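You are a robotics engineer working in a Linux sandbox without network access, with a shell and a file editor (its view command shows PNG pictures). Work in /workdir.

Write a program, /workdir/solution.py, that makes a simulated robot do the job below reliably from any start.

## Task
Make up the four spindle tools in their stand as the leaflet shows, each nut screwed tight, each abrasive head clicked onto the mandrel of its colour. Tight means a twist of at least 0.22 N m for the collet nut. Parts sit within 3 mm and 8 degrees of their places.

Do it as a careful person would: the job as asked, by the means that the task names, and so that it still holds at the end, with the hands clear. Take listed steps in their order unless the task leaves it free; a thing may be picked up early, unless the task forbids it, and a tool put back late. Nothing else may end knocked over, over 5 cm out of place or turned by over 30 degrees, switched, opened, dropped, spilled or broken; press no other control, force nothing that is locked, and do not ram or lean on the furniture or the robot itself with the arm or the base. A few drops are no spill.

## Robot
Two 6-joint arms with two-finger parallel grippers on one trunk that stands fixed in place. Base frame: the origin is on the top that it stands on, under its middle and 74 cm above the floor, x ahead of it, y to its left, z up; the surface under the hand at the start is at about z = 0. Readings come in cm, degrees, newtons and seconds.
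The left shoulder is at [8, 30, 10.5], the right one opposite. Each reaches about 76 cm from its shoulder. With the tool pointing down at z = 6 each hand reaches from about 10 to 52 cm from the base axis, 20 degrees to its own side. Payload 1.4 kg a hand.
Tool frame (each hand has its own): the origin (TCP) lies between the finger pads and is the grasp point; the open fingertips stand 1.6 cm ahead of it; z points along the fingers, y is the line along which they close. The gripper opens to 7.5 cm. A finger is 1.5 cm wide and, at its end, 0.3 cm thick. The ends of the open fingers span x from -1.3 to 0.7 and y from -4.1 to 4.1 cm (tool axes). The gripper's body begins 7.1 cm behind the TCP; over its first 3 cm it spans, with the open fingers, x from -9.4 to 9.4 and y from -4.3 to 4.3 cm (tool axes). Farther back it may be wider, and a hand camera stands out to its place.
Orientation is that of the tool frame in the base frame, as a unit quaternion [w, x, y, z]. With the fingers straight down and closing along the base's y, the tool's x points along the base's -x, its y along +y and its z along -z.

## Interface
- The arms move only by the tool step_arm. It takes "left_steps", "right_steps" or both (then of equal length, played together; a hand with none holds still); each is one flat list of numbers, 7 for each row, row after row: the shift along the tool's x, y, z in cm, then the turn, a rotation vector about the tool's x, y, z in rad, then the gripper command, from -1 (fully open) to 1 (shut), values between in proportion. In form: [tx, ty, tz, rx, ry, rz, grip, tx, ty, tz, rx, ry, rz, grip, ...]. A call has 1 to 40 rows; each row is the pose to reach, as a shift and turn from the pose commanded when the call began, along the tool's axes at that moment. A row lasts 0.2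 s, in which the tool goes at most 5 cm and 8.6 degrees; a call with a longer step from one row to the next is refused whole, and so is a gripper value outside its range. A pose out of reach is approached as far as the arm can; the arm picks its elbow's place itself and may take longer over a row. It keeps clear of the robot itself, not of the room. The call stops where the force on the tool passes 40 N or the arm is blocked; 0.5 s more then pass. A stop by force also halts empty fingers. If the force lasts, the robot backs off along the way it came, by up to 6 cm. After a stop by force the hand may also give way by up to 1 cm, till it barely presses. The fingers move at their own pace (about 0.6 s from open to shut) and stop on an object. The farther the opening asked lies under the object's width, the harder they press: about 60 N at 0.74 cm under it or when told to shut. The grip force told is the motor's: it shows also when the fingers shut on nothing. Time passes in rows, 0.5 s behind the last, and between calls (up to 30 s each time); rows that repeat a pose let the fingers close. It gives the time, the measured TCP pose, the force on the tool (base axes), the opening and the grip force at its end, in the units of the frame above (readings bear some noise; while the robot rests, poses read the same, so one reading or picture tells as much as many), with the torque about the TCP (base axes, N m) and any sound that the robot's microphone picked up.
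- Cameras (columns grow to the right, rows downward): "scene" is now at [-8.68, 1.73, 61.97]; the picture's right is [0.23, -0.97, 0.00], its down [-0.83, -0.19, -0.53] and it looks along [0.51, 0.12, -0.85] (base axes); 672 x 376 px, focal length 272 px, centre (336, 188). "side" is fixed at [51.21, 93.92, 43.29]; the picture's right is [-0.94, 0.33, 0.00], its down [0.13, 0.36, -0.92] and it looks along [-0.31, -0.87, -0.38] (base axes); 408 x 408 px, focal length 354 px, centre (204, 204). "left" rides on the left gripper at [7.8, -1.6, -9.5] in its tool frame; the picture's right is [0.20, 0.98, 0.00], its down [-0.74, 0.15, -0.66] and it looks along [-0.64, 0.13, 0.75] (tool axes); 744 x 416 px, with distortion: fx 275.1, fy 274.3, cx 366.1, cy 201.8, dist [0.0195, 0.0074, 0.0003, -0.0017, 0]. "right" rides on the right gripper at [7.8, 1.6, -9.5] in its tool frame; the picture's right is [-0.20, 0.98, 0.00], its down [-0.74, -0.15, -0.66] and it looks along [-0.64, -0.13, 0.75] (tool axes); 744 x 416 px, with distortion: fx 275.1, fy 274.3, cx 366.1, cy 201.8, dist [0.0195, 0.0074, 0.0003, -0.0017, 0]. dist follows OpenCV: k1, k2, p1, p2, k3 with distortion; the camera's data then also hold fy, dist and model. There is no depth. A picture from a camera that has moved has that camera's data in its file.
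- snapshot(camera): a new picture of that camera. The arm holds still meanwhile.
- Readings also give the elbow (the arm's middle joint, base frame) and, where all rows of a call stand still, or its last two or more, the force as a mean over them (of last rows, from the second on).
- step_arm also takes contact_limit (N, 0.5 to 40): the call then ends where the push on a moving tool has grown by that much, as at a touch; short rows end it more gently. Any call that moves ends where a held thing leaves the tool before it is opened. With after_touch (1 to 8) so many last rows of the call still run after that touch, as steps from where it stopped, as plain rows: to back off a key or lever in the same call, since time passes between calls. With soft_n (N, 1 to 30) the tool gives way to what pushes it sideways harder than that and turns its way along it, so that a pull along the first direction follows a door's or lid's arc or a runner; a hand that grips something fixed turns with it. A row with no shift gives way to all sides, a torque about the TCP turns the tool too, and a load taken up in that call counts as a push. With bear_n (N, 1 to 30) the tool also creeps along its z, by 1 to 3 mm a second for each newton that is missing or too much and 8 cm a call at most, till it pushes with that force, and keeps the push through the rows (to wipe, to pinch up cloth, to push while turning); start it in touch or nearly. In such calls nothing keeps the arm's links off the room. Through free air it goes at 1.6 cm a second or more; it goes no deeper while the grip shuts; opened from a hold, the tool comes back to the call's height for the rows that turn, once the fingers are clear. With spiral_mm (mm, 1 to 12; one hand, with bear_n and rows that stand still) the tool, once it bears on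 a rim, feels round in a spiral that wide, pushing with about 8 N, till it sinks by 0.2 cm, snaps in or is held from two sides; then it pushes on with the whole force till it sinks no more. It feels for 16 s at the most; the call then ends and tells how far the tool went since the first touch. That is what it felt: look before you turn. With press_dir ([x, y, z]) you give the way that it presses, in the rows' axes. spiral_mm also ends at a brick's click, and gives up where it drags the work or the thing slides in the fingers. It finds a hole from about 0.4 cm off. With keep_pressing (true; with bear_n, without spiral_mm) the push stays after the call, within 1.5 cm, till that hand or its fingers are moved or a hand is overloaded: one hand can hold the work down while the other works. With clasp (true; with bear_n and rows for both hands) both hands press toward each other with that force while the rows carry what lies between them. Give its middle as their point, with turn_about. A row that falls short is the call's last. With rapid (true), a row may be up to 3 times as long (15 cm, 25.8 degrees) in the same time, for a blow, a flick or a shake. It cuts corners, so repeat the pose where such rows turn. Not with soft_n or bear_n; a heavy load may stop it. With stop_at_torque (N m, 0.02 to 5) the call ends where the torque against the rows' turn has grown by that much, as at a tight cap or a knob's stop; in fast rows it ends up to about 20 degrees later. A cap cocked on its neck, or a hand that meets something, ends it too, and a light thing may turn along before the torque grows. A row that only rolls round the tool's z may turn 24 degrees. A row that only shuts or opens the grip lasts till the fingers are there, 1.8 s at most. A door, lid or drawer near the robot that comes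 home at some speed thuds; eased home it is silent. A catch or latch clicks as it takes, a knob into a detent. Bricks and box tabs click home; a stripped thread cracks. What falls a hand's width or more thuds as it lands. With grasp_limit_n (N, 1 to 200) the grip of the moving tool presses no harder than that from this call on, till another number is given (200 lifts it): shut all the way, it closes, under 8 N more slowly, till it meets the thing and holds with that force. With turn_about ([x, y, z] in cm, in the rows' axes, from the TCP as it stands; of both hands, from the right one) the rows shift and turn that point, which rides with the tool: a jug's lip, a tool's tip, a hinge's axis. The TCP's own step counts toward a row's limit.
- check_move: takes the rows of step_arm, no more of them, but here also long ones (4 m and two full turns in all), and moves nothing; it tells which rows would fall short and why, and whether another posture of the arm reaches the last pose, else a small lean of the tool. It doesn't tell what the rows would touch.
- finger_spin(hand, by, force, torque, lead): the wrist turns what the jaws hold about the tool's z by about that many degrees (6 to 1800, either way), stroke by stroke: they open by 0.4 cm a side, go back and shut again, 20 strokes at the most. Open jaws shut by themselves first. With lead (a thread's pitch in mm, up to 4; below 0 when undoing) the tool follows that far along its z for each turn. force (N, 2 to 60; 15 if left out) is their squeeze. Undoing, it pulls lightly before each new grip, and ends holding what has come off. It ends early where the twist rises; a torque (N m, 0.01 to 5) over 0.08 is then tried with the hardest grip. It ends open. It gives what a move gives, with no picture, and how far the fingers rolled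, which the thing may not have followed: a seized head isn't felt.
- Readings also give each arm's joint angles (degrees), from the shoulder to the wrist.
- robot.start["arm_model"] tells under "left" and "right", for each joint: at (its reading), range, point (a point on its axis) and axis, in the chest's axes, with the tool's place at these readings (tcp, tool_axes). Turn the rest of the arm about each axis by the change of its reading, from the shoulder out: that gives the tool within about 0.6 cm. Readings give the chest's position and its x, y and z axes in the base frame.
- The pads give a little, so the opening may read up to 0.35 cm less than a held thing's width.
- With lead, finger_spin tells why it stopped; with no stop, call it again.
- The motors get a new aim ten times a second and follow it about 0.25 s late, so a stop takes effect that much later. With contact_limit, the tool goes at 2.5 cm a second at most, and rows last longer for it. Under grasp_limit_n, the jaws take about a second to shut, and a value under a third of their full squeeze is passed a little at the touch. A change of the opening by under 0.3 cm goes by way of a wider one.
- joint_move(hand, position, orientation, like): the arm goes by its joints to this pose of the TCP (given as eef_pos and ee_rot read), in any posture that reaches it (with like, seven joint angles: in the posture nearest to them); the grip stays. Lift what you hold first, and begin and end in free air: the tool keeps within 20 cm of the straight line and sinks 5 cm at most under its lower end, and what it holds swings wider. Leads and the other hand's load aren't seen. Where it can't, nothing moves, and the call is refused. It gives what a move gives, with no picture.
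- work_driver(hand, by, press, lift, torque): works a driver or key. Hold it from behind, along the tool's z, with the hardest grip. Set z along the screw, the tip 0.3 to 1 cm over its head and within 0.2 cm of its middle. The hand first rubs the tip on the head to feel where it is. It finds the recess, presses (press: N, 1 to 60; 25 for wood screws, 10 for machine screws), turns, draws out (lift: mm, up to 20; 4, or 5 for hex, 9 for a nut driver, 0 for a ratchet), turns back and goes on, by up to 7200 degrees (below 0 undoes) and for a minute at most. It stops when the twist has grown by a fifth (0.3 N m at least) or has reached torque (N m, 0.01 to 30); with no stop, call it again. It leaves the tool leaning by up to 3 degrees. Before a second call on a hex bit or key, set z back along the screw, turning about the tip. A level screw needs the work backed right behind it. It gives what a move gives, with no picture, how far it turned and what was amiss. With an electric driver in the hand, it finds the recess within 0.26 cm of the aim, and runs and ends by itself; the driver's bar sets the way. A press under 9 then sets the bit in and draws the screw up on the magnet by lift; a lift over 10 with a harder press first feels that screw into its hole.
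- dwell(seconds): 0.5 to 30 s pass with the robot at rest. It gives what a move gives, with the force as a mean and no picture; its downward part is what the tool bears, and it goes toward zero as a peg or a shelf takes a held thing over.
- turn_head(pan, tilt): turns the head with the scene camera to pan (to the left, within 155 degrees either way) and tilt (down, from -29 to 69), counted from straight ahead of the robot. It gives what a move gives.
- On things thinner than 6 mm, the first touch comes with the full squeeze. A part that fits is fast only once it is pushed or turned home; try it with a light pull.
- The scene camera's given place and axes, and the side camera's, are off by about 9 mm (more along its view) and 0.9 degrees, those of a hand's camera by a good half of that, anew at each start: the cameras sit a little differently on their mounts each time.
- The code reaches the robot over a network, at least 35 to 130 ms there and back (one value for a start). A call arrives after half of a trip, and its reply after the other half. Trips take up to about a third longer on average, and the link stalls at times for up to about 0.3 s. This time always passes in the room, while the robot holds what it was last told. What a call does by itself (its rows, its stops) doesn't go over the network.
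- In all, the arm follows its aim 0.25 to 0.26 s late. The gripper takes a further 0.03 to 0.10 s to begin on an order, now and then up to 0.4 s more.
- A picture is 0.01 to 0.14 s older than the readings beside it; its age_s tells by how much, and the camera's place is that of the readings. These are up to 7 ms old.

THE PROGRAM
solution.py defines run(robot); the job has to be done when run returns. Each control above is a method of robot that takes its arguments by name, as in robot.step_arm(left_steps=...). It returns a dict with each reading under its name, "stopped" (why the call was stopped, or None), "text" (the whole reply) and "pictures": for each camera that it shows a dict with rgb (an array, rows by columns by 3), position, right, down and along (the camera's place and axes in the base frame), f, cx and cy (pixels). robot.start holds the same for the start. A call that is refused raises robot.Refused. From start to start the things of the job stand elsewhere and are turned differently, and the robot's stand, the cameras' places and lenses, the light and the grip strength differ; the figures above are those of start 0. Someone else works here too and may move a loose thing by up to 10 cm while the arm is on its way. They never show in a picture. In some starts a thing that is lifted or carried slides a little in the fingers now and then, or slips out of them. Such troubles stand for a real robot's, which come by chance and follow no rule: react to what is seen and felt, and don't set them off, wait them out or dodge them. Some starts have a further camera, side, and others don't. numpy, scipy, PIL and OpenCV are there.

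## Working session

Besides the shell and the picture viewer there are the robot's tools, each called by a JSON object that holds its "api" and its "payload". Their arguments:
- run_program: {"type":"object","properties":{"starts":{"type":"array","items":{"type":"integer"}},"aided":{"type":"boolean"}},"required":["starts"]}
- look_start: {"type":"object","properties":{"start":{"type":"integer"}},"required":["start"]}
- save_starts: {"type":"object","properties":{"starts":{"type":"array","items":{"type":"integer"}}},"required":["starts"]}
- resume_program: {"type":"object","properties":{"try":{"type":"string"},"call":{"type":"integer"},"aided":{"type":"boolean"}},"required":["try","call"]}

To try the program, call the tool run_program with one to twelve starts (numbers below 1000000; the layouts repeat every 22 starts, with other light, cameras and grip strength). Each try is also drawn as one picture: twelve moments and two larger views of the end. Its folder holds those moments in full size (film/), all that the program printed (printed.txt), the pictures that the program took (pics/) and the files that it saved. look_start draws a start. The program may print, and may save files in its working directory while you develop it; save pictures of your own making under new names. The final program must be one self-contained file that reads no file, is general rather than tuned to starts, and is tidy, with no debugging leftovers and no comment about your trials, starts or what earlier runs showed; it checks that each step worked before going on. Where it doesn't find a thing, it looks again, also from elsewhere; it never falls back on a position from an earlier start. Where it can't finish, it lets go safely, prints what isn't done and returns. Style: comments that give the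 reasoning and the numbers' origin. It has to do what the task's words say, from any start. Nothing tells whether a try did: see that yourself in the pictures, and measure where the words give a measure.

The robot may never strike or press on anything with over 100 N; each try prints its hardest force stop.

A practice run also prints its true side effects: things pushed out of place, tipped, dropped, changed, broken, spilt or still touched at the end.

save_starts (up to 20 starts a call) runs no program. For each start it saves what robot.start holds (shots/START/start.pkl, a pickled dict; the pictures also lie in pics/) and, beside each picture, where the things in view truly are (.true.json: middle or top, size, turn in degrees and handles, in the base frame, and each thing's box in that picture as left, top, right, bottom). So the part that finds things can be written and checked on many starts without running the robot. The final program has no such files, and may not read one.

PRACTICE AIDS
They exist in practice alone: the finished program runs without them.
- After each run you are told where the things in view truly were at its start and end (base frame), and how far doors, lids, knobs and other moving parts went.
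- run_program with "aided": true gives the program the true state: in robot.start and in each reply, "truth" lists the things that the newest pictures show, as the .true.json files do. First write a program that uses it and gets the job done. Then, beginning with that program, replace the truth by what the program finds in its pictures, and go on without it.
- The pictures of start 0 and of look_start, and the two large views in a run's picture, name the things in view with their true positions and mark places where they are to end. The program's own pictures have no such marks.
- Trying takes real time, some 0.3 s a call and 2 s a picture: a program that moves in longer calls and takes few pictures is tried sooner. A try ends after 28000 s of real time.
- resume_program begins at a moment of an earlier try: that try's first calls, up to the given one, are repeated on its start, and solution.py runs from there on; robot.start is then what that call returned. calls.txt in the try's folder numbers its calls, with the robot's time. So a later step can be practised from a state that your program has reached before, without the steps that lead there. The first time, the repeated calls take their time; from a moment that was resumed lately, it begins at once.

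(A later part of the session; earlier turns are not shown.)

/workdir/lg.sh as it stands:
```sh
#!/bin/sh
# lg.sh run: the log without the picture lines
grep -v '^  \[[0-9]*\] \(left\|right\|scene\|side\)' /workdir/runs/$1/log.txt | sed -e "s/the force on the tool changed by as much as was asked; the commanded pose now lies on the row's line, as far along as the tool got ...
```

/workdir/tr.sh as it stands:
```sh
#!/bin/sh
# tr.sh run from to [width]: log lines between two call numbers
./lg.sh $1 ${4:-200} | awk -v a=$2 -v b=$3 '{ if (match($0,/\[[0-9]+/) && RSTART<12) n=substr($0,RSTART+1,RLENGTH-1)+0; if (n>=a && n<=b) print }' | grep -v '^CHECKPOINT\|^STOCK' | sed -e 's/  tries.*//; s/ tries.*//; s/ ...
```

```bash
cd /workdir; pgrep -af dropsim; wc -l tmp/drop1.txt; awk '{k=$4; if($5~/^[a-z]/) k=k" "$5; n[k]++; if($1=="OK") ok[k]++} END{for(k in n) print k, ok[k]+0"/"n[k]}' tmp/drop1.txt; for d in runs/030_*; do echo == $d; grep 'INJECT\|TROUBLE\|SEATED' $d/log.txt | grep -v 'SEATED.*True' | sed -e 's/^TROUBLE //' | cut -c1-90 | grep -v 'slipped out' | awk '{k=$0; sub(/^\[[0-9]+\] /,"",k); if(k==p){c++} else {if(c)print "   x"c+1; print; c=0}; p=k}' | head -40; done
```

```text
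146 tmp/drop1.txt
red mandrel 5/8
nut 35/35
flap wheel 8/11
router bit 6/8
collet 16/24
chuck 22/22
disc pad 6/15
blue mandrel 7/7
felt bob 11/12
yellow mandrel 2/4
== runs/030_start24
[261 t482] INJECT DROP router bit (35.03,-36.97,6.51) t3.8 y6.2
[302 t546] INJECT DROP blue mandrel (39.99,-35.69,9.96) t11.0 y29.7
[323 t574] INJECT DROP yellow mandrel (36.34,-33.07,8.23) t7.5 y-4.0
[360] there is no sure way to the router bit
[400] no router bit was found within reach
   x3
[500 t971] INJECT DROP flap wheel (41.27,-38.00,17.35) t16.2 y-69.7
[607 t1206] INJECT DROP disc pad (40.59,-16.20,14.23) t7.1 y-121.5
[718 t1461] INJECT DROP felt bob (17.57,1.54,6.21) t3.0 y-63.8
== runs/030_start26
[167 t308] INJECT DROP collet (30.22,61.83,10.09) t8.5 y79.5
[275 t467] INJECT DROP router bit (39.84,3.48,13.38) t12.0 y20.7
[316 t547] INJECT DROP blue mandrel (32.70,-11.22,11.94) t2.2 y7.0
[360] there is no sure way to the router bit
[362] there is no sure way to the blue mandrel
[373] there is no sure way to the router bit
[378] there is no sure way to the blue mandrel
[398] there is no sure way to the router bit
[403] there is no sure way to the blue mandrel
[442] no blue mandrel was found within reach
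[455] there is no sure way to the blue mandrel
[455] no blue mandrel was found within reach
[467] there is no sure way to the blue mandrel
[467] no blue mandrel was found within reach
== runs/030_start28
[208 t415] INJECT DROP collet (48.16,24.71,11.07) t8.2 y38.6
[306 t571] INJECT DROP red mandrel (35.51,1.13,15.69) t5.5 y40.3
[378] there is no sure way to the red mandrel
[378] no red mandrel was found within reach
[405] there is no sure way to the red mandrel
[405] no red mandrel was found within reach
[432] there is no sure way to the red mandrel
[432] no red mandrel was found within reach
[446 t908] INJECT DROP nut (33.80,11.65,20.58) t7.4 y-103.0
[749 t1644] INJECT DROP felt bob (54.79,-32.65,5.86) t3.0 y-0.5
== runs/030_start35
[210 t397] INJECT DROP collet (17.57,56.09,5.03) t3.2 y-53.6
[292 t519] INJECT DROP router bit (41.96,11.56,17.46) t22.7 y34.0
[380] there is no sure way to the router bit
[380] no router bit was found within reach
[391] the router bit is not where it was
[391] no router bit was found within reach
[411] the router bit is not where it was
[415] there is no sure way to the router bit
[415] no router bit was found within reach
[419] the nut is not where it was
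[493 t1002] INJECT DROP flap wheel (48.96,8.93,8.64) t1.1 y-121.7
[537 t1075] INJECT DROP felt bob (26.90,10.22,13.77) t10.1 y1.8
[640 t1311] INJECT DROP disc pad (47.33,16.24,7.35) t7.8 y18.6
[672] the felt bob is not where it was
== runs/030_start37
[150 t355] INJECT DROP chuck (26.42,-3.30,14.51) t17.2 y-3.3
[177] the chuck is not where it was
   x2
[379 t923] INJECT DROP router bit (33.07,-16.36,15.31) t0.7 y21.7
[426 t1001] INJECT DROP red mandrel (25.21,-0.33,14.98) t6.5 y33.7
[451 t1061] INJECT DROP blue mandrel (35.19,-12.74,13.32) t7.0 y19.9
[471 t1090] INJECT DROP yellow mandrel (30.80,-16.91,9.66) t5.0 y4.8
[495] it is not clear how the red mandrel sits in the fingers
[503] the red mandrel is not where it was
[555] the red mandrel would not go in
[563] there is no sure way to the red mandrel
[565] there is no sure way to the blue mandrel
[586] there is no sure way to the yellow mandrel
[586] no red mandrel was found within reach
[619] the right arm cannot reach
[627] there is no sure way to the red mandrel
[646] there is no sure way to the yellow mandrel
[650] there is no sure way to the blue mandrel
[650] no red mandrel was found within reach
[662] there is no sure way to the red mandrel
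[664] there is no sure way to the yellow mandrel
[664] no red mandrel was found within reach
== runs/030_start39
[194 t432] INJECT DROP collet (45.91,-2.42,12.71) t1.3 y69.7
[276 t570] INJECT DROP router bit (44.03,-31.09,14.98) t18.8 y41.4
[316 t646] INJECT DROP blue mandrel (38.20,-41.25,10.78) t2.8 y43.8
[338] the fingers did not shut on the blue mandrel
[341] the blue mandrel is not where it was
[387] there is no sure way to the router bit
[398] there is no place to put the blue mandrel down
== runs/030_start42
[95 t212] INJECT DROP chuck (40.02,12.60,12.01) t12.6 y19.0
[212 t426] INJECT DROP collet (37.35,7.89,15.84) t11.3 y-7.8
[343 t661] INJECT DROP blue mandrel (39.44,-17.63,13.78) t9.8 y30.2
[430 t829] INJECT DROP nut (45.38,1.09,10.86) t0.3 y-8.2
== runs/030_start43
[268 t540] INJECT DROP router bit (41.38,-13.79,14.19) t7.8 y43.8
[330 t653] INJECT DROP yellow mandrel (40.43,-25.54,15.81) t19.0 y-14.1
[343] there is no sure way to the router bit
[355] it is not clear how the yellow mandrel sits in the fingers
[366] the yellow mandrel is not where it was
[371] there is no sure way to the yellow mandrel
[371] no router bit was found within reach
   x2
[396] there is no sure way to the yellow mandrel
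[399] there is no sure way to the router bit
   x2
[407] no router bit was found within reach
[454 t988] INJECT DROP flap wheel (39.20,-11.53,19.38) t15.1 y-37.3
[488 t1070] INJECT DROP felt bob (39.43,-12.87,16.80) t9.7 y-0.2
```

```bash
cd /workdir; pkill -f dropsim; grep -v '^OK' tmp/drop1.txt | cut -c1-260; echo; grep '^OK' tmp/drop1.txt | grep 'mandrel\|router' | cut -c1-200
```

```text
FAIL 13 L19 felt bob (32.28,-33.98,0.95) t68.0 y-174.7 stand[ 33. -28.] cpu6  ['no felt bob was found within reach']
FAIL 22 L16 collet (50.59,-9.39,3.30) t180.0 y-1.5 stand[ 33. -28.] cpu96 colR-158~0>(15,0,3)t180:13 colL-170~0>(13,8,3)t180:13 colL-173~0>(13,8,3)t180:13 colL-174~0>(13,8,3)t180:13 colL-173~0>(13,8,3)t180:13 colL-172~0>(13,8,3)t180:13 colL-170~0>(13,8,3)t180:
FAIL 35 L2 collet (41.85,-3.92,3.30) t180.0 y107.5 stand[33. -8.] cpu111 colR-164~0>(21,-6,3)t180:13 colR-172~0>(13,-8,3)t180:13 colR-173~0>(13,-8,3)t180:13 colR-172~0>(13,-8,3)t180:13 colR-173~0>(13,-8,3)t180:13 colR-175~0>(13,-8,3)t180:13 colR-173~0>(13,-8,3
FAIL 38 L5 red mandrel (42.37,-19.27,0.48) t90.0 y-94.3 stand[ 33. -17.] cpu2  ['no red mandrel was found within reach']
FAIL 41 L14 disc pad (19.10,-2.88,3.00) t180.0 y167.4 stand[28. -2.] cpu135 disR-179~0>(13,-8,3)t180:13 disR-180~0>(13,-8,3)t180:13 disR-175~0>(13,-8,3)t180:13 disR-177~0>(13,-8,3)t180:13 disR-180~0>(13,-8,3)t180:13 disR-180~0>(13,-8,3)t180:13 disR-177~0>(13,-
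FAIL 45 L20 yellow mandrel (34.32,-3.47,0.48) t90.0 y148.5 stand[33.  3.] cpu2  ['no yellow mandrel was found within reach']
FAIL 46 L11 disc pad (19.69,-26.20,3.00) t180.0 y67.3 stand[33. -7.] cpu132 disR-180~0>(21,-11,3)t180:13 disR-179~0>(21,-11,3)t180:13 disR-180~0>(21,-11,3)t180:13 disR177~0>(21,-11,3)t180:13 disR180~0>(21,-11,3)t180:13 disR-179~0>(21,-11,3)t180:13 disR178~0>(1
FAIL 49 L0 collet (35.81,13.43,1.18) t90.0 y114.3 stand[33. 12.] cpu9  ['no collet was found within reach']
FAIL 51 L8 flap wheel (24.84,8.48,3.80) t180.0 y-121.5 stand[33. 17.] cpu110 flaL-178~0>(15,7,4)t180:13 flaL-174~0>(15,7,4)t180:13 flaL-174~0>(15,7,4)t180:13 flaL-173~0>(15,7,4)t180:13 flaL-173~0>(15,7,4)t180:13 flaL-173~0>(15,7,4)t180:13 flaL-174~0>(15,7,4)t1
FAIL 54 L6 collet (33.51,3.22,1.20) t90.0 y101.5 stand[33.  2.] cpu9  ['no collet was found within reach']
FAIL 55 L21 disc pad (36.10,-13.77,3.00) t180.0 y-167.5 stand[33. -8.] cpu9  ['no disc pad was found within reach']
FAIL 58 L11 collet (23.75,6.74,3.30) t180.0 y-128.6 stand[33. -7.] cpu107 colL-171~0>(13,9,3)t180:13 colL-173~0>(13,9,3)t180:13 colL-172~0>(13,9,3)t180:13 colL-173~0>(13,9,3)t180:13 colL-173~0>(13,9,3)t180:13 colL-171~0>(13,9,3)t180:13 colL-172~0>(13,9,3)t180:
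FAIL 61 L9 collet (40.95,5.84,3.30) t180.0 y59.3 stand[28. 13.] cpu96 colL-164~0>(13,9,3)t180:13 colL-172~0>(13,9,3)t180:13 colL-171~0>(13,9,3)t180:13 colL-171~0>(13,9,3)t180:13 colL-170~0>(13,9,3)t180:13 colL-172~0>(13,9,3)t180:13 colL-170~0>(13,9,3)t180:13 c
FAIL 63 L10 yellow mandrel (42.29,7.47,0.48) t90.0 y60.3 stand[33. 12.] cpu2  ['no yellow mandrel was found within reach']
FAIL 67 L17 red mandrel (44.57,-31.72,0.48) t90.0 y52.5 stand[ 33. -17.] cpu1  ['no red mandrel was found within reach']
FAIL 72 L20 disc pad (16.06,-40.79,3.00) t180.0 y104.8 stand[33.  3.] cpu107 disR-180~0>(15,-7,3)t180:13 disR180~0>(15,-7,3)t180:13 disR-177~0>(15,-7,3)t180:13 disR-180~0>(15,-7,3)t180:13 disL176~0>(13,9,3)t180:13 disL180~0>(13,9,3)t180:13 disL-179~0>(13,9,3)t
FAIL 78 L16 router bit (31.33,-47.45,0.48) t90.0 y-75.3 stand[ 33. -28.] cpu1  ['no router bit was found within reach']
FAIL 94 L0 collet (42.73,24.53,3.30) t180.0 y35.2 stand[33. 12.] cpu90 colL-171~0>(21,4,3)t180:13 colL-174~0>(21,4,3)t180:13 colL-172~0>(21,4,3)t180:13 colL-173~0>(21,4,3)t180:13 colL-174~0>(21,4,3)t180:13 colL-175~0>(21,4,3)t180:13 colL-173~0>(21,4,3)t179:13 
FAIL 101 L6 flap wheel (35.54,3.61,3.80) t180.0 y150.6 stand[33.  2.] cpu10  ['no flap wheel was found within reach']
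FAIL 104 L15 disc pad (36.26,3.75,3.00) t180.0 y-107.5 stand[28.  3.] cpu147 disL161~0>(19,13,3)t180:13 disL-180~0>(13,9,3)t180:13 disL179~0>(13,9,3)t180:13 disL-180~0>(13,9,3)t180:13 disL180~0>(13,9,3)t180:13 disL-179~0>(13,9,3)t180:13 disL-180~0>(13,9,3)t180
FAIL 106 L12 disc pad (27.72,-21.87,3.00) t180.0 y36.0 stand[33. 22.] cpu97 disR-180~0>(13,-8,3)t180:13 disR-179~0>(13,-8,3)t180:13 disR179~0>(19,-14,3)t180:13 disR-180~0>(19,-14,3)t180:13 disR-180~0>(13,-8,3)t180:13 disL180~0>(13,8,3)t180:13 disL180~0>(19,12,
FAIL 108 L0 disc pad (45.76,8.68,3.00) t180.0 y-0.0 stand[33. 12.] cpu106 disL174~0>(21,4,3)t180:13 disL-180~0>(13,8,3)t180:13 disL-177~0>(13,8,3)t180:13 disL-179~0>(13,8,3)t180:13 disL-179~0>(13,8,3)t180:13 disL-180~0>(13,8,3)t180:13 disR-179~0>(19,-14,3)t180
FAIL 118 L8 flap wheel (24.55,17.74,3.80) t180.0 y-41.7 stand[33. 17.] cpu103 flaL175~0>(15,7,4)t180:13 flaL-174~0>(15,7,4)t180:13 flaL-173~0>(15,7,4)t180:13 flaL-173~0>(15,7,4)t180:13 flaL-172~0>(15,7,4)t180:13 flaL-174~0>(15,7,4)t180:13 flaL-174~0>(15,7,4)t1
FAIL 120 L7 disc pad (43.83,-33.98,3.00) t180.0 y86.5 stand[ 33. -17.] cpu106 disR-178~0>(15,-7,3)t180:13 disR180~0>(15,-7,3)t180:13 disR180~0>(15,-7,3)t180:13 disL-178~0>(13,9,3)t180:13 disL180~0>(13,9,3)t180:13 disL180~0>(13,9,3)t180:13 disL-180~0>(13,9,3)t1
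FAIL 129 L12 collet (30.62,21.98,1.17) t90.0 y98.0 stand[33. 22.] cpu9  ['no collet was found within reach']
FAIL 134 L17 disc pad (39.84,-25.27,3.00) t180.0 y-6.0 stand[ 33. -17.] cpu123 disR178~0>(15,-7,3)t180:14 disR180~0>(15,-7,3)t180:13 disR180~0>(15,-7,3)t180:13 disL-172~0>(13,9,3)t180:13 disL180~0>(13,9,3)t180:13 disL-179~0>(13,9,3)t180:13 disL179~0>(13,9,3)t1
FAIL 139 L9 router bit (30.40,-16.11,0.48) t90.0 y2.3 stand[28. 13.] cpu2  ['no router bit was found within reach']
FAIL 154 L6 red mandrel (27.08,-12.23,0.48) t90.0 y-64.5 stand[33.  2.] cpu1  ['no red mandrel was found within reach']

OK   16 L11 router bit (21.42,-17.40,0.48) t90.0 y159.1 stand[33. -7.] cpu5 rouR-90~0>(20,-7,0)t90:15 rouR84:6 []
OK   19 L12 blue mandrel (39.98,-18.88,0.49) t90.0 y126.1 stand[33. 22.] cpu4 bluR-90~0>(23,-16,0)t90:27 bluR88:6 []
OK   26 L18 router bit (26.11,9.87,0.49) t90.0 y-25.8 stand[33. 23.] cpu17 rouL-113~0>(18,9,0)t90:15 rouR88:6 []
OK   33 L19 router bit (26.90,-45.53,0.48) t90.0 y127.8 stand[ 33. -28.] cpu6 rouR-93~0>(18,8,0)t90:15 rouL88:6 []
OK   39 L21 blue mandrel (25.74,-39.75,0.48) t90.0 y1.9 stand[33. -8.] cpu5 bluR-90~1>(13,4,0)t90:15 bluL88:6 []
OK   59 L17 blue mandrel (23.48,-51.77,0.48) t90.0 y120.1 stand[ 33. -17.] cpu10 bluR-92>(19,-7,0)t90:14 bluL88:6 []
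OK   68 L10 yellow mandrel (44.42,4.50,0.49) t90.0 y-59.0 stand[33. 12.] cpu9 yelL113~28>(15,2,0)t90:17 yelL92~0>(9,14,0)t90:15 yelL88:6 []
OK   69 L1 red mandrel (27.36,-29.74,0.49) t90.0 y85.4 stand[ 33. -28.] cpu4 redR-84~21>(11,12,0)t90:16 redL88:6 []
OK   73 L18 blue mandrel (30.59,-19.81,0.49) t90.0 y87.5 stand[33. 23.] cpu4 bluR91~1>(15,-7,0)t90:15 bluR88:6 []
OK   81 L1 red mandrel (36.91,-40.50,0.48) t90.0 y129.1 stand[ 33. -28.] cpu7 redR90~0>(11,0,0)t90:15 redL88:6 []
OK   87 L13 blue mandrel (24.01,-10.71,0.48) t90.0 y7.8 stand[33. 23.] cpu4 bluR-89~1>(21,-10,0)t90:15 bluR88:6 []
OK   89 L18 red mandrel (22.27,-6.57,0.49) t90.0 y-147.3 stand[33. 23.] cpu5 redR89~1>(15,-7,0)t90:15 redR88:6 []
OK   95 L9 red mandrel (21.72,8.91,0.49) t90.0 y42.1 stand[28. 13.] cpu10 redR-94~34>(17,-10,0)t90:19 redR88:6 []
OK   99 L21 blue mandrel (25.34,-11.47,0.49) t90.0 y132.4 stand[33. -8.] cpu7 bluR-82~0>(11,12,0)t90:15 bluL88:6 []
OK   109 L12 router bit (21.61,8.01,0.48) t90.0 y-6.8 stand[33. 22.] cpu4 rouL-88>(17,-3,0)t90:14 rouR88:6 []
OK   130 L15 router bit (22.69,-27.56,0.49) t90.0 y130.9 stand[28.  3.] cpu4 rouR-90~10>(17,-9,0)t90:15 rouR84:6 []
OK   135 L10 red mandrel (53.08,5.11,0.49) t90.0 y-68.1 stand[33. 12.] cpu4 redR-56~23>(9,14,0)t90:17 redL84:6 []
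OK   138 L14 yellow mandrel (18.57,-11.50,0.49) t90.0 y-22.3 stand[28. -2.] cpu7 yelL-79~0>(33,29,6)t90:15 yelL84:6 []
OK   143 L20 router bit (18.58,-23.83,0.49) t90.0 y-150.8 stand[33.  3.] cpu9 rouR-90~11>(18,9,0)t90:15 rouR88:6 []
OK   151 L16 blue mandrel (26.41,-55.33,0.49) t90.0 y-14.7 stand[ 33. -28.] cpu4 bluR-90~0>(9,8,0)t90:15 bluL88:6 []
```

```bash
cd /workdir; ./tr.sh 030_start26 275 445 170 | grep -v 'press\|INSERT\|stock taken\|step_arm\| H ' | head -90
```

```text
[275 t467] INJECT DROP router bit (39.84,3.48,13.38) t12.0 y20.7
TROUBLE [277] the router bit slipped out of the fingers
[277 t470] LOSE router bit (39.80,3.46,13.34) t11.9 y20.7
[277 t470] RESTOCK {'router bit': 1} ['(39.80,3.46,13.34) t11.9 y20.7']
  search router bit 0s (32,5,1.0) t94 g18 m2.8 s0.93 | (38,5,0.4) t34 g7 m1.7 s0.00 | (41,5,0.5) t84 g25 m3.4 s0.00 | (31,-2,0.5) t89 g12 m1.7 s0.00 | (31,-10,0.6) t90 g9
[286 t492] leg router bit (32.06,4.74,0.99) t94.5 y92.7 left lean92 cost 8.7 
[286 t492] leg red mandrel (32.47,-0.31,0.42) t0.2 y-0.1 left lean20 cost 2.9 
[289 t504] see red mandrel (32.46,-0.30,0.43) t0.2 y-0.1 share 0.98
[291 t506] see red mandrel (32.44,-0.28,0.44) t0.2 y-0.1 share 1.0
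[294 t511] took (1.92,-0.00,6.00) t160.0 y138.3 w0.86 F[2.2, -2.0, 1.7] T[0.06, 0.05, -0.02]
[305 t526] see red mandrel (32.90,26.12,7.61) t0.2 y39.7 share 1.0
[305 t526] SEATED red mandrel True [-0.   -0.03  0.  ] tilt 0.2
[305 t526] leg router bit (31.97,4.56,0.92) t93.1 y93.6 left lean88 cost 7.1 
[305 t526] leg blue mandrel (32.51,-13.79,0.41) t0.3 y-0.1 right lean48 cost 3.4 
[308 t536] see blue mandrel (32.55,-13.81,0.41) t0.4 y-0.1 share 0.91
[310 t539] see blue mandrel (32.58,-13.83,0.41) t0.4 y-0.1 share 0.95
[313 t544] took (4.22,0.00,4.51) t132.0 y151.4 w0.86 F[0.9, 0.1, 2.2] T[-0.05, 0.11, 0.02]
[316 t547] INJECT DROP blue mandrel (32.70,-11.22,11.94) t2.2 y7.0
TROUBLE [318] the blue mandrel slipped out of the fingers
[318 t550] LOSE blue mandrel (32.69,-11.27,11.95) t2.2 y7.0
[318 t550] RESTOCK {'blue mandrel': 1} ['(32.69,-11.27,11.95) t2.2 y7.0']
  search blue mandrel 1s (19,-12,1.0) t95 g69 m3.6 s0.72 | (20,-12,0.8) t94 g64 m3.0 s0.71 | (23,-11,0.4) t29 g13 m1.4 s0.30 | (22,-12,0.5) t26 g9 m1.1 s0.22 | (27,-13,0.
[327 t568] leg router bit (31.95,4.56,0.94) t93.2 y93.7 left lean88 cost 7.0 
[327 t568] leg blue mandrel (19.32,-11.56,0.99) t95.3 y79.9 left lean-136 cost inf 
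[327 t568] leg yellow mandrel (32.47,-4.79,0.43) t0.2 y-0.1 left lean20 cost 3.1 
[329 t577] see yellow mandrel (32.49,-4.79,0.44) t0.4 y-0.1 share 0.91
[331 t579] see yellow mandrel (32.42,-4.77,0.46) t0.2 y-0.1 share 0.97
[334 t584] took (1.81,0.00,6.09) t160.4 y169.5 w0.86 F[-1.8, 1.8, 1.9] T[-0.01, -0.02, 0.03]
[346 t600] see yellow mandrel (32.91,11.64,7.66) t0.4 y-30.1 share 0.95
[346 t600] SEATED yellow mandrel True [-0.03  0.01  0.  ] tilt 0.4
[346 t600] leg router bit (31.99,4.55,0.85) t92.7 y93.5 left lean88 cost 7.5 
[346 t600] leg blue mandrel (19.30,-11.28,0.77) t94.7 y75.9 left lean-136 cost inf 
[346 t600] leg router bit (31.99,4.55,0.85) t92.7 y93.5 left lean88 cost 7.5 
[348 t603] see router bit (31.97,4.58,0.84) t93.5 y93.0 share 0.66
[351 t607] see router bit (32.23,4.53,0.83) t94.9 y95.3 share 0.57
[351 t607] leg router bit (32.23,4.53,0.83) t94.9 y95.3 left lean102 cost 16.3 ASKEW 0 w1.0
[353 t616] see router bit (41.21,4.87,0.17) t84.9 y96.7 share 0.79
[353 t616] leg router bit (41.21,4.87,0.17) t84.9 y96.7 right lean-77 cost 14.8 ASKEW 0 w1.0
[357 t645] see router bit (41.22,4.82,0.13) t86.7 y94.3 share 0.61
[357 t645] leg router bit (41.22,4.82,0.13) t86.7 y94.3 right lean-86 cost 16.8 ASKEW 2 w1.2
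[360 t655] see router bit (41.43,4.86,-0.08) t89.0 y93.3 share 0.7
[360 t655] leg router bit (41.43,4.86,-0.08) t89.0 y93.3 left lean-136 cost inf 
TROUBLE [360] there is no sure way to the router bit
[360 t655] leg router bit (41.43,4.86,-0.08) t89.0 y93.3 left lean-136 cost inf 
[360 t655] leg blue mandrel (19.30,-11.28,0.77) t94.7 y75.9 left lean-136 cost inf 
[360 t655] leg router bit (41.43,4.86,-0.08) t89.0 y93.3 left lean-136 cost inf 
[360 t655] leg blue mandrel (19.30,-11.28,0.77) t94.7 y75.9 right lean94 cost 14.8 ASKEW 0 w1.0
[362 t665] LOSE felt bob (19.32,-12.83,-0.00) t0.0 y0.0
  search felt bob 0s (26,-13,1.1) t70 g3 m1.7 s0.13
[362 t665] see blue mandrel (27.12,-13.25,0.07) t91.7 y75.6 share 0.87
[362 t665] leg blue mandrel (27.12,-13.25,0.07) t91.7 y75.6 left lean-136 cost inf 
TROUBLE [362] there is no sure way to the blue mandrel
[362 t665] RESTOCK {'felt bob': 1} ['(19.32,-12.83,-0.00) t0.0 y0.0']
  search felt bob 0s (18,-13,-0.0) t0 g6 m1.5 s0.79
[371 t686] leg router bit (41.18,4.93,0.18) t87.6 y94.8 left lean-136 cost inf 
[371 t686] leg blue mandrel (26.97,-13.15,0.38) t89.7 y75.7 left lean-136 cost inf 
[371 t686] leg router bit (41.18,4.93,0.18) t87.6 y94.8 left lean-89 cost 21.8 ASKEW 40 w3.0
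[371 t686] leg blue mandrel (26.97,-13.15,0.38) t89.7 y75.7 left lean-136 cost inf 
[373 t701] see router bit (41.02,4.69,0.15) t88.0 y92.6 share 0.7
[373 t701] leg router bit (41.02,4.69,0.15) t88.0 y92.6 left lean-136 cost inf 
TROUBLE [373] there is no sure way to the router bit
[373 t701] leg router bit (41.02,4.69,0.15) t88.0 y92.6 left lean-136 cost inf 
[373 t701] leg blue mandrel (26.96,-13.16,0.44) t90.1 y75.6 left lean-136 cost inf 
[373 t701] leg router bit (41.02,4.69,0.15) t88.0 y92.6 left lean-136 cost inf 
[373 t701] leg blue mandrel (26.96,-13.16,0.44) t90.1 y75.6 right lean-91 cost 15.4 ASKEW 0 w1.0
[376 t718] see blue mandrel (26.99,-13.12,0.37) t90.2 y75.7 share 0.97
[378 t721] see blue mandrel (27.07,-13.19,0.25) t90.9 y75.8 share 0.91
[378 t721] leg blue mandrel (27.07,-13.19,0.25) t90.9 y75.8 left lean-136 cost inf 
TROUBLE [378] there is no sure way to the blue mandrel
[378 t721] leg router bit (40.98,4.76,0.38) t88.5 y92.6 left lean-136 cost inf 
[378 t721] leg blue mandrel (27.07,-13.19,0.25) t90.9 y75.8 left lean-136 cost inf 
[378 t721] leg router bit (40.98,4.76,0.38) t88.5 y92.6 right lean-88 cost 16.4 ASKEW 2 w1.2
[378 t721] leg blue mandrel (27.07,-13.19,0.25) t90.9 y75.8 left lean-136 cost inf 
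[380 t733] see router bit (41.08,4.77,0.39) t86.1 y95.0 share 0.63
[383 t737] see router bit (41.35,4.93,-0.01) t83.4 y97.9 share 0.58
[383 t737] leg router bit (41.35,4.93,-0.01) t83.4 y97.9 right lean-80 cost 14.9 ASKEW 0 w1.0
[385 t751] see router bit (41.38,4.81,-0.02) t83.8 y96.4 share 0.57
[388 t757] took (-7.56,-0.00,2.60) t100.0 y79.3 w0.83 F[-2.6, -2.6, 0.1] T[0.0, 0.01, 0.04]
[391 t768] SET DOWN (27.25,-25.39,0.49) t90.0 y30.0
[396 t776] leg router bit (27.25,-25.39,0.49) t90.0 y30.0 right lean88 cost 5.7 
[396 t776] leg blue mandrel (27.04,-13.16,0.27) t90.0 y75.7 left lean-136 cost inf 
[396 t776] leg router bit (27.25,-25.39,0.49) t90.0 y30.0 right lean88 cost 5.7 
[398 t784] see router bit (26.98,-24.45,0.39) t91.7 y26.9 share 0.8
[398 t784] leg router bit (26.98,-24.45,0.39) t91.7 y26.9 left lean-136 cost inf 
TROUBLE [398] there is no sure way to the router bit
[398 t784] leg router bit (26.98,-24.45,0.39) t91.7 y26.9 left lean-136 cost inf 
[398 t784] leg blue mandrel (26.99,-13.14,0.38) t89.3 y75.8 left lean-136 cost inf 
[398 t784] leg router bit (26.98,-24.45,0.39) t91.7 y26.9 left lean-136 cost inf 
[398 t784] leg blue mandrel (26.99,-13.14,0.38) t89.3 y75.8 right lean102 cost 18.1 ASKEW 21 w1.6
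[400 t792] see blue mandrel (26.95,-13.05,0.37) t90.2 y75.8 share 0.97
```

```bash
cd /workdir; f() { ./tr.sh $1 $2 $3 ${4:-150} | grep -v 'press \|stock taken\|step_arm\|cost inf\|pressed'; }; echo START24; f 030_start24 263 272; f 030_start24 345 402 | head -30;  f 030_start24 500 760 | grep -v ' see ' | head -50
```

```text
START24
TROUBLE [263] the router bit slipped out of the fingers
[263 t484] LOSE router bit (35.05,-36.94,6.54) t3.8 y6.1
[263 t484] RESTOCK {'router bit': 1} ['(35.05,-36.94,6.54) t3.8 y6.1']
  search router bit 1s (34,-47,0.4) t84 g93 m3.2 s0.61 | (40,-39,1.2) t97 g87 m3.0 s0.58 | (34,-47,0.7) t90 g85 m3.2 s0.54 | (40,-40,0.6) t88 g89 m3.3
[272 t501] leg router bit (34.37,-47.02,0.45) t83.5 y-34.3 right lean72 cost 4.4 
[272 t501] leg red mandrel (32.72,-30.14,0.41) t0.2 y0.1 right lean20 cost 2.9 
[345 t616] took (-5.87,-0.00,1.13) t88.0 y-89.6 w0.86 F[-4.4, 1.8, 0.2] T[0.08, 0.0, 0.04]
[347 t617] see router bit H (-5.87,-0.00,1.08) t88.1 y-89.5 share 0.7 -> (39.73,-39.27,5.00) t91.4 y-34.7
[348 t628] SET DOWN (21.00,-5.34,0.71) t91.4 y-24.7
[349 t628] see router bit H (-5.82,-0.02,1.01) t87.9 y-89.2 share 0.89 -> (20.97,-5.45,5.30) t92.0 y-24.9
[353 t635] leg router bit (21.00,-5.34,0.71) t91.4 y-24.7 left lean92 cost 6.8 
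[353 t635] leg blue mandrel (43.99,-33.34,1.25) t88.9 y-84.2 right lean-48 cost 5.6 
[353 t635] leg yellow mandrel (41.15,-32.96,0.99) t73.7 y-124.5 right lean-40 cost 4.2 
[353 t635] leg router bit (21.00,-5.34,0.71) t91.4 y-24.7 left lean92 cost 6.8 
[356 t652] see router bit (20.93,-5.52,0.73) t92.8 y-24.5 share 0.81
[356 t652] leg router bit (20.93,-5.52,0.73) t92.8 y-24.5 right lean-92 cost 14.7 ASKEW 0 w1.0
[360 t676] see router bit (17.54,-13.56,0.23) t92.9 y-23.9 share 0.62
TROUBLE [360] there is no sure way to the router bit
[360 t676] leg blue mandrel (43.99,-33.34,1.25) t88.9 y-84.2 right lean-48 cost 5.6 
[360 t676] leg yellow mandrel (41.16,-32.96,0.98) t73.4 y-124.2 right lean-40 cost 4.1 
[360 t676] leg blue mandrel (43.99,-33.34,1.25) t88.9 y-84.2 right lean-48 cost 5.6 
[362 t684] see blue mandrel (43.96,-33.38,1.23) t89.2 y-84.1 share 0.93
[364 t686] see blue mandrel (43.94,-33.38,1.27) t89.1 y-84.5 share 0.97
[367 t691] took (-4.39,0.00,5.14) t131.8 y-61.1 w0.84 F[-2.4, 0.8, 1.5] T[0.01, 0.05, -0.03]
[369 t692] see blue mandrel H (-4.39,0.00,5.14) t131.5 y-61.2 share 0.89 -> (43.75,-33.38,5.22) t89.1 y-84.5
[371 t702] see blue mandrel H (-4.40,0.00,5.15) t131.6 y-61.2 share 0.94 -> (33.32,-10.86,12.94) t0.1 y30.4
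[373 t704] see blue mandrel H (-4.40,0.00,5.15) t131.7 y-61.1 share 0.9 -> (33.23,-11.01,12.73) t0.4 y30.4
[375 t710] INSERT blue mandrel True (33.62,-11.01,7.59) t2.5 y30.5 seat (33.21,-10.91,7.64) t0.0 y0.0 w0.84 F[-6.7, 0.3, 10.9] T[0.02, 0.49, -0.02]
[378 t713] see blue mandrel (33.24,-10.91,7.66) t0.7 y30.5 share 0.69
[378 t713] SEATED blue mandrel True [ 0.04 -0.    0.  ] tilt 0.7
[378 t713] leg yellow mandrel (41.13,-33.00,1.01) t73.1 y-124.0 right lean-40 cost 4.1 
[378 t713] leg yellow mandrel (41.13,-33.00,1.01) t73.1 y-124.0 right lean-40 cost 4.1 
[381 t726] see yellow mandrel (40.80,-33.01,0.91) t74.5 y-121.7 share 0.93
[381 t726] leg yellow mandrel (40.80,-33.01,0.91) t74.5 y-121.7 right lean-44 cost 5.3 
[384 t730] see yellow mandrel (40.85,-32.96,0.97) t72.4 y-122.8 share 0.79
[388 t736] took (-4.10,-0.00,5.47) t135.9 y-67.5 w0.86 F[1.1, 1.0, 1.1] T[-0.01, 0.08, -0.01]
[500 t971] INJECT DROP flap wheel (41.27,-38.00,17.35) t16.2 y-69.7
TROUBLE [502] the flap wheel slipped out of the fingers
[502 t974] LOSE flap wheel (41.27,-37.95,17.37) t16.3 y-69.4
[502 t974] RESTOCK {'flap wheel': 1} ['(41.27,-37.95,17.37) t16.3 y-69.4']
  search flap wheel 0s 
  search flap wheel 0s 
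  search flap wheel 0s 
  search flap wheel 0s 
[594 t1182] leg disc pad (43.00,-17.06,-0.01) t0.1 y-114.9 right lean20 cost 1.5 
[604 t1202] took (0.99,0.00,3.33) t159.9 y-21.3 w4.85 F[-2.5, -1.2, -0.7] T[0.03, -0.03, -0.02]
[607 t1206] INJECT DROP disc pad (40.59,-16.20,14.23) t7.1 y-121.5
TROUBLE [609] the disc pad slipped out of the fingers
[609 t1209] LOSE disc pad (40.54,-16.28,14.39) t7.1 y-122.0
[609 t1209] RESTOCK {'flap wheel': 1, 'disc pad': 1} ['(40.54,-16.28,14.39) t7.1 y-122.0']
  search flap wheel 0s 
  search disc pad 1s (51,-13,3.3) t175 g233 m3.4 s0.94 | (50,-14,4.6) t162 g209 m2.9 s0.44 | (50,-14,4.4) t177 g166 m2.6 s0.46 | (49,-13,4.0) t149 g18
  search flap wheel 0s 
  search flap wheel 0s 
[687 t1396] leg felt bob (31.88,-24.63,0.59) t34.7 y53.3 right lean-4 cost 6.4 RELAY
[697 t1423] took (-0.36,-0.00,3.20) t175.7 y-140.0 w3.02 F[0.7, 0.5, 0.1] T[0.0, 0.01, 0.02]
[701 t1439] SET DOWN (15.00,0.66,0.00) t0.0 y-60.0
[706 t1445] leg felt bob (15.00,0.66,0.00) t0.0 y-59.7 right lean20 cost 1.5 
[715 t1458] took (0.79,0.00,3.01) t160.0 y-41.7 w3.07 F[-0.2, -2.0, 0.4] T[0.04, -0.01, 0.05]
[718 t1461] INJECT DROP felt bob (17.57,1.54,6.21) t3.0 y-63.8
TROUBLE [720] the felt bob slipped out of the fingers
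[720 t1463] LOSE felt bob (17.57,1.49,6.27) t3.2 y-63.9
[720 t1463] RESTOCK {'flap wheel': 1, 'felt bob': 1} ['(17.57,1.49,6.27) t3.2 y-63.9']
  search flap wheel 0s 
  search felt bob 0s (29,9,2.5) t104 g24 m2.9 s0.23 | (27,10,5.0) t179 g15 m1.0 s0.23
  search flap wheel 0s 
  search felt bob 1s (29,9,2.1) t98 g84 m3.3 s0.48 | (29,9,1.6) t87 g86 m2.4 s0.38 | (31,7,0.0) t0 g10 m1.1 s0.12 | (31,-9,5.0) t180 g5 m0.5 s0.00 | (
  search flap wheel 0s 
  search felt bob 2s (29,9,1.7) t91 g72 m3.2 s0.50 | (29,8,3.3) t122 g39 m1.5 s0.28 | (61,-19,5.0) t180 g6 m1.3 s0.00 | (31,7,0.0) t0 g4 m0.5 s0.00 | 
```

```bash
cd /workdir; f() { ./tr.sh $1 $2 $3 ${4:-150} | grep -v 'press \|stock taken\|step_arm\|cost inf\|pressed'; }; echo START39; f 030_start39 316 402 | uniq | head -44; echo START37; f 030_start37 480 560 | head -48
```

```text
START39
[316 t646] INJECT DROP blue mandrel (38.20,-41.25,10.78) t2.8 y43.8
TROUBLE [318] the blue mandrel slipped out of the fingers
[318 t649] LOSE blue mandrel (38.21,-41.19,10.84) t2.8 y44.2
[318 t649] RESTOCK {'blue mandrel': 1} ['(38.21,-41.19,10.84) t2.8 y44.2']
  search blue mandrel 1s (38,-42,0.5) t47 g62 m2.6 s0.60 | (34,-46,2.8) t108 g63 m2.3 s0.57 | (37,-40,3.1) t84 g68 m2.3 s0.56 | (32,-46,3.9) t98 g59 m
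[326 t659] leg blue mandrel (37.89,-42.26,0.46) t46.6 y-39.7 right lean-24 cost 3.8 
[329 t671] see blue mandrel (37.69,-41.94,0.44) t47.3 y-36.0 share 0.86
[329 t671] leg blue mandrel (37.69,-41.94,0.44) t47.3 y-36.0 right lean-36 cost 4.2 
[332 t674] see blue mandrel (37.70,-41.98,0.40) t48.4 y-36.3 share 0.97
TROUBLE [338] the fingers did not shut on the blue mandrel
[339 t683] leg blue mandrel (37.70,-41.98,0.40) t48.4 y-36.3 right lean-48 cost 5.6 
[339 t683] leg yellow mandrel (32.58,-44.81,0.42) t0.1 y0.0 right lean16 cost 4.2 
[339 t683] leg router bit (42.19,-31.38,0.54) t90.0 y-159.0 right lean-88 cost 13.4 RELAY
[339 t683] leg blue mandrel (37.70,-41.98,0.40) t48.4 y-36.3 right lean-48 cost 5.6 
[341 t688] see blue mandrel (37.70,-41.98,0.40) t48.4 y-36.3 share 0.1
[341 t688] LOSE blue mandrel (37.70,-41.98,0.40) t48.4 y-36.3
  search blue mandrel 0s (38,-41,3.8) t95 g19 m2.4 s0.83 | (31,-42,3.8) t89 g17 m2.2 s0.70 | (33,-41,0.4) t30 g5 m1.3 s0.57 | (33,-44,10.8) t162 g5 m1
TROUBLE [341] the blue mandrel is not where it was
[341 t688] leg yellow mandrel (32.58,-44.81,0.42) t0.1 y0.0 right lean12 cost 2.8 
[343 t697] see yellow mandrel (32.55,-45.05,0.46) t1.2 y0.0 share 0.82
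[345 t698] see yellow mandrel (32.44,-45.04,0.46) t1.9 y0.0 share 0.89
[350 t705] took (1.03,0.00,6.25) t168.3 y80.3 w0.85 F[-1.3, 0.8, -1.0] T[-0.06, -0.03, 0.04]
[352 t706] see yellow mandrel H (1.04,-0.00,6.22) t168.0 y80.3 share 0.77 -> (32.38,-44.87,4.44) t2.5 y0.2
[354 t713] see yellow mandrel H (1.19,-0.02,6.30) t165.7 y80.4 share 0.84 -> (33.06,-28.52,13.20) t2.1 y109.3
[358 t716] see yellow mandrel H (1.20,-0.02,6.30) t165.6 y80.4 share 0.86 -> (33.13,-28.12,12.78) t0.3 y109.5
[359 t719] INSERT yellow mandrel True (33.18,-28.27,7.63) t0.2 y109.3 seat (33.13,-28.24,7.64) t0.0 y0.0 w0.85 F[4.1, 0.3, 5.4] T[0.09, 0.13, 0.0]
[362 t722] see yellow mandrel (33.12,-28.24,7.60) t0.2 y109.3 share 0.95
[362 t722] SEATED yellow mandrel True [-0.02  0.01  0.  ] tilt 0.2
[362 t722] leg router bit (42.19,-31.37,0.54) t89.9 y-159.0 right lean-88 cost 13.3 RELAY
[362 t722] leg blue mandrel (37.79,-40.99,3.63) t92.0 y96.2 right lean-57 cost 13.5 ASKEW 0 w1.0
[364 t736] see router bit (42.14,-31.39,0.40) t85.3 y-160.8 share 0.73
[366 t739] see router bit (39.06,-23.07,1.13) t95.0 y-161.5 share 0.7
[366 t739] leg router bit (39.06,-23.07,1.13) t95.0 y-161.5 right lean80 cost 5.4 
[368 t741] see router bit (39.11,-23.21,1.10) t97.6 y-163.1 share 0.75
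[368 t741] leg router bit (39.11,-23.21,1.10) t97.6 y-163.1 right lean98 cost 14.4 ASKEW 0 w1.0
[371 t750] see router bit (39.10,-23.15,1.06) t98.0 y-163.3 share 0.64
[375 t756] took (2.69,-0.00,0.85) t82.0 y-87.2 w0.87 F[-4.0, -0.2, 0.5] T[0.01, -0.01, -0.05]
[377 t758] see router bit H (2.69,0.03,1.21) t84.5 y-87.3 share 0.74 -> (39.13,-23.19,4.67) t95.5 y-163.8
[378 t769] SET DOWN (8.50,8.51,0.49) t90.0 y-90.0
[379 t769] see router bit H (2.69,0.03,1.28) t85.5 y-87.5 share 0.66 -> (8.46,8.40,5.07) t89.0 y-89.7
[383 t776] leg router bit (8.50,8.51,0.49) t90.0 y-90.0 left lean88 cost 5.8 
[387 t793] see router bit (8.42,8.37,0.44) t92.0 y-88.6 share 0.91
TROUBLE [387] there is no sure way to the router bit
[387 t793] leg blue mandrel (37.81,-41.00,3.61) t91.5 y96.4 right lean-59 cost 13.5 ASKEW 0 w1.0
START37
[482 t1109] leg red mandrel (24.13,2.84,7.07) t89.0 y85.0 left lean137 cost 15.0 ASKEW 0 w1.0
[484 t1135] see red mandrel (24.23,2.50,7.14) t90.7 y83.8 share 0.98
[484 t1135] leg red mandrel (24.23,2.50,7.14) t90.7 y83.8 right lean74 cost 15.5 ASKEW 46 w2.6
[488 t1168] see red mandrel (24.09,2.54,7.17) t89.5 y86.0 share 0.87
[493 t1174] took (4.19,5.31,1.45) t101.1 y134.1 w2.64 F[5.8, 0.9, 1.9] T[0.31, -0.13, 0.57]
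[495 t1176] see red mandrel H (4.19,5.31,1.45) t101.1 y134.1 share 0.34 -> (23.59,3.59,11.87) t92.0 y78.8
TROUBLE [495] it is not clear how the red mandrel sits in the fingers
[496 t1188] SET DOWN (27.64,-20.31,0.40) t0.0 y110.0
[497 t1188] see red mandrel H (4.19,5.31,1.45) t101.1 y134.1 share 0.31 -> (28.06,-21.65,5.13) t3.4 y109.7
[501 t1196] leg red mandrel (27.64,-20.31,0.40) t0.0 y109.7 right lean52 cost 3.7 
[503 t1203] LOSE flap wheel (45.11,-25.10,-0.01) t0.2 y-130.3
  search flap wheel 0s (49,-23,0.0) t0 g9 m2.0 s0.00 | (47,-24,0.0) t0 g6 m1.3 s0.00 | (43,-26,0.0) t0 g3 m0.7 s0.00 | (47,-23,2.2) t90 g19 m2.3 s0.00
[503 t1203] LOSE blue mandrel (35.67,-14.70,0.39) t92.8 y-65.3
  search flap wheel 0s 
  search blue mandrel 0s (28,-17,0.9) t94 g11 m3.0 s0.62 | (30,-16,0.4) t89 g9 m1.8 s0.48 | (35,-14,0.5) t87 g13 m3.2 s0.00 | (38,-14,0.5) t90 g5 m1.0
[503 t1203] see red mandrel (27.64,-20.31,0.40) t0.0 y109.7 share 0.17
[503 t1203] LOSE red mandrel (27.64,-20.31,0.40) t0.0 y109.7
  search flap wheel 0s 
  search red mandrel 0s (27,-27,3.3) t88 g11 m3.1 s0.75 | (27,-24,3.3) t97 g9 m2.1 s0.71 | (27,-19,3.3) t89 g11 m3.0 s0.00 | (27,-17,3.3) t91 g8 m1.6 
TROUBLE [503] the red mandrel is not where it was
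[503 t1203] RESTOCK {'flap wheel': 1} ['(45.11,-25.10,-0.01) t0.2 y-130.3']
  search flap wheel 1s (45,-25,-0.0) t0 g166 m3.1 s0.50 | (45,-25,-0.0) t0 g181 m3.4 s0.46 | (45,-25,-0.0) t0 g133 m2.5 s0.47 | (48,-26,1.5) t75 g172 
  search flap wheel 1s (45,-25,-0.0) t0 g437 m3.2 s0.58 | (45,-25,-0.0) t0 g436 m3.1 s0.57 | (45,-25,-0.0) t0 g455 m3.3 s0.55 | (45,-25,-0.0) t0 g365 
[523 t1258] leg red mandrel (26.57,-27.11,3.52) t89.9 y176.4 right lean84 cost 5.6 
[523 t1258] leg red mandrel (26.57,-27.11,3.52) t89.9 y176.4 right lean84 cost 5.6 
[525 t1267] see red mandrel (26.58,-27.10,3.52) t89.9 y176.5 share 0.91
[527 t1269] see red mandrel (26.55,-27.09,3.55) t89.8 y176.4 share 0.96
[532 t1275] took (5.74,-0.00,1.93) t96.0 y92.2 w0.87 F[-3.1, -2.6, 0.0] T[-0.06, -0.01, -0.01]
[534 t1277] see red mandrel H (5.73,0.00,1.94) t96.3 y92.1 share 0.97 -> (26.57,-26.99,7.70) t89.5 y176.4
[536 t1284] see red mandrel H (5.72,-0.01,1.92) t95.6 y92.1 share 0.96 -> (28.26,5.97,13.13) t1.1 y100.1
[539 t1286] see red mandrel H (5.66,-0.01,1.90) t94.7 y91.9 share 0.95 -> (28.24,6.08,12.92) t0.8 y99.9
[540 t1290] INSERT red mandrel False (28.77,7.57,11.19) t8.4 y99.6 seat (28.19,6.15,7.66) t0.0 y0.0 w0.87 F[-0.7, 0.3, -3.5] T[0.07, -0.06, -0.11]
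[545 t1293] see red mandrel H (5.65,-0.01,1.92) t94.8 y91.8 share 0.99 -> (28.29,6.11,12.93) t0.2 y99.5
[547 t1302] INSERT red mandrel False (28.58,8.76,7.87) t9.8 y99.8 seat (28.19,6.15,7.66) t0.0 y0.0 w0.87 F[0.2, 1.1, 1.0] T[0.03, -0.02, 0.01]
[552 t1306] see red mandrel H (5.65,-0.02,1.94) t94.8 y91.9 share 1.0 -> (28.22,6.18,12.90) t0.0 y99.6
[554 t1317] INSERT red mandrel False (28.35,9.07,7.52) t11.3 y100.5 seat (28.19,6.15,7.66) t0.0 y0.0 w0.87 F[-0.8, 1.5, 0.7] T[-0.08, 0.0, -0.06]
TROUBLE [555] the red mandrel would not go in
[556 t1327] SET DOWN (12.92,-11.10,0.49) t90.0 y150.0
[557 t1327] see red mandrel H (5.61,-0.04,2.08) t95.8 y92.0 share 0.95 -> (13.08,-10.50,4.63) t87.9 y149.4
```

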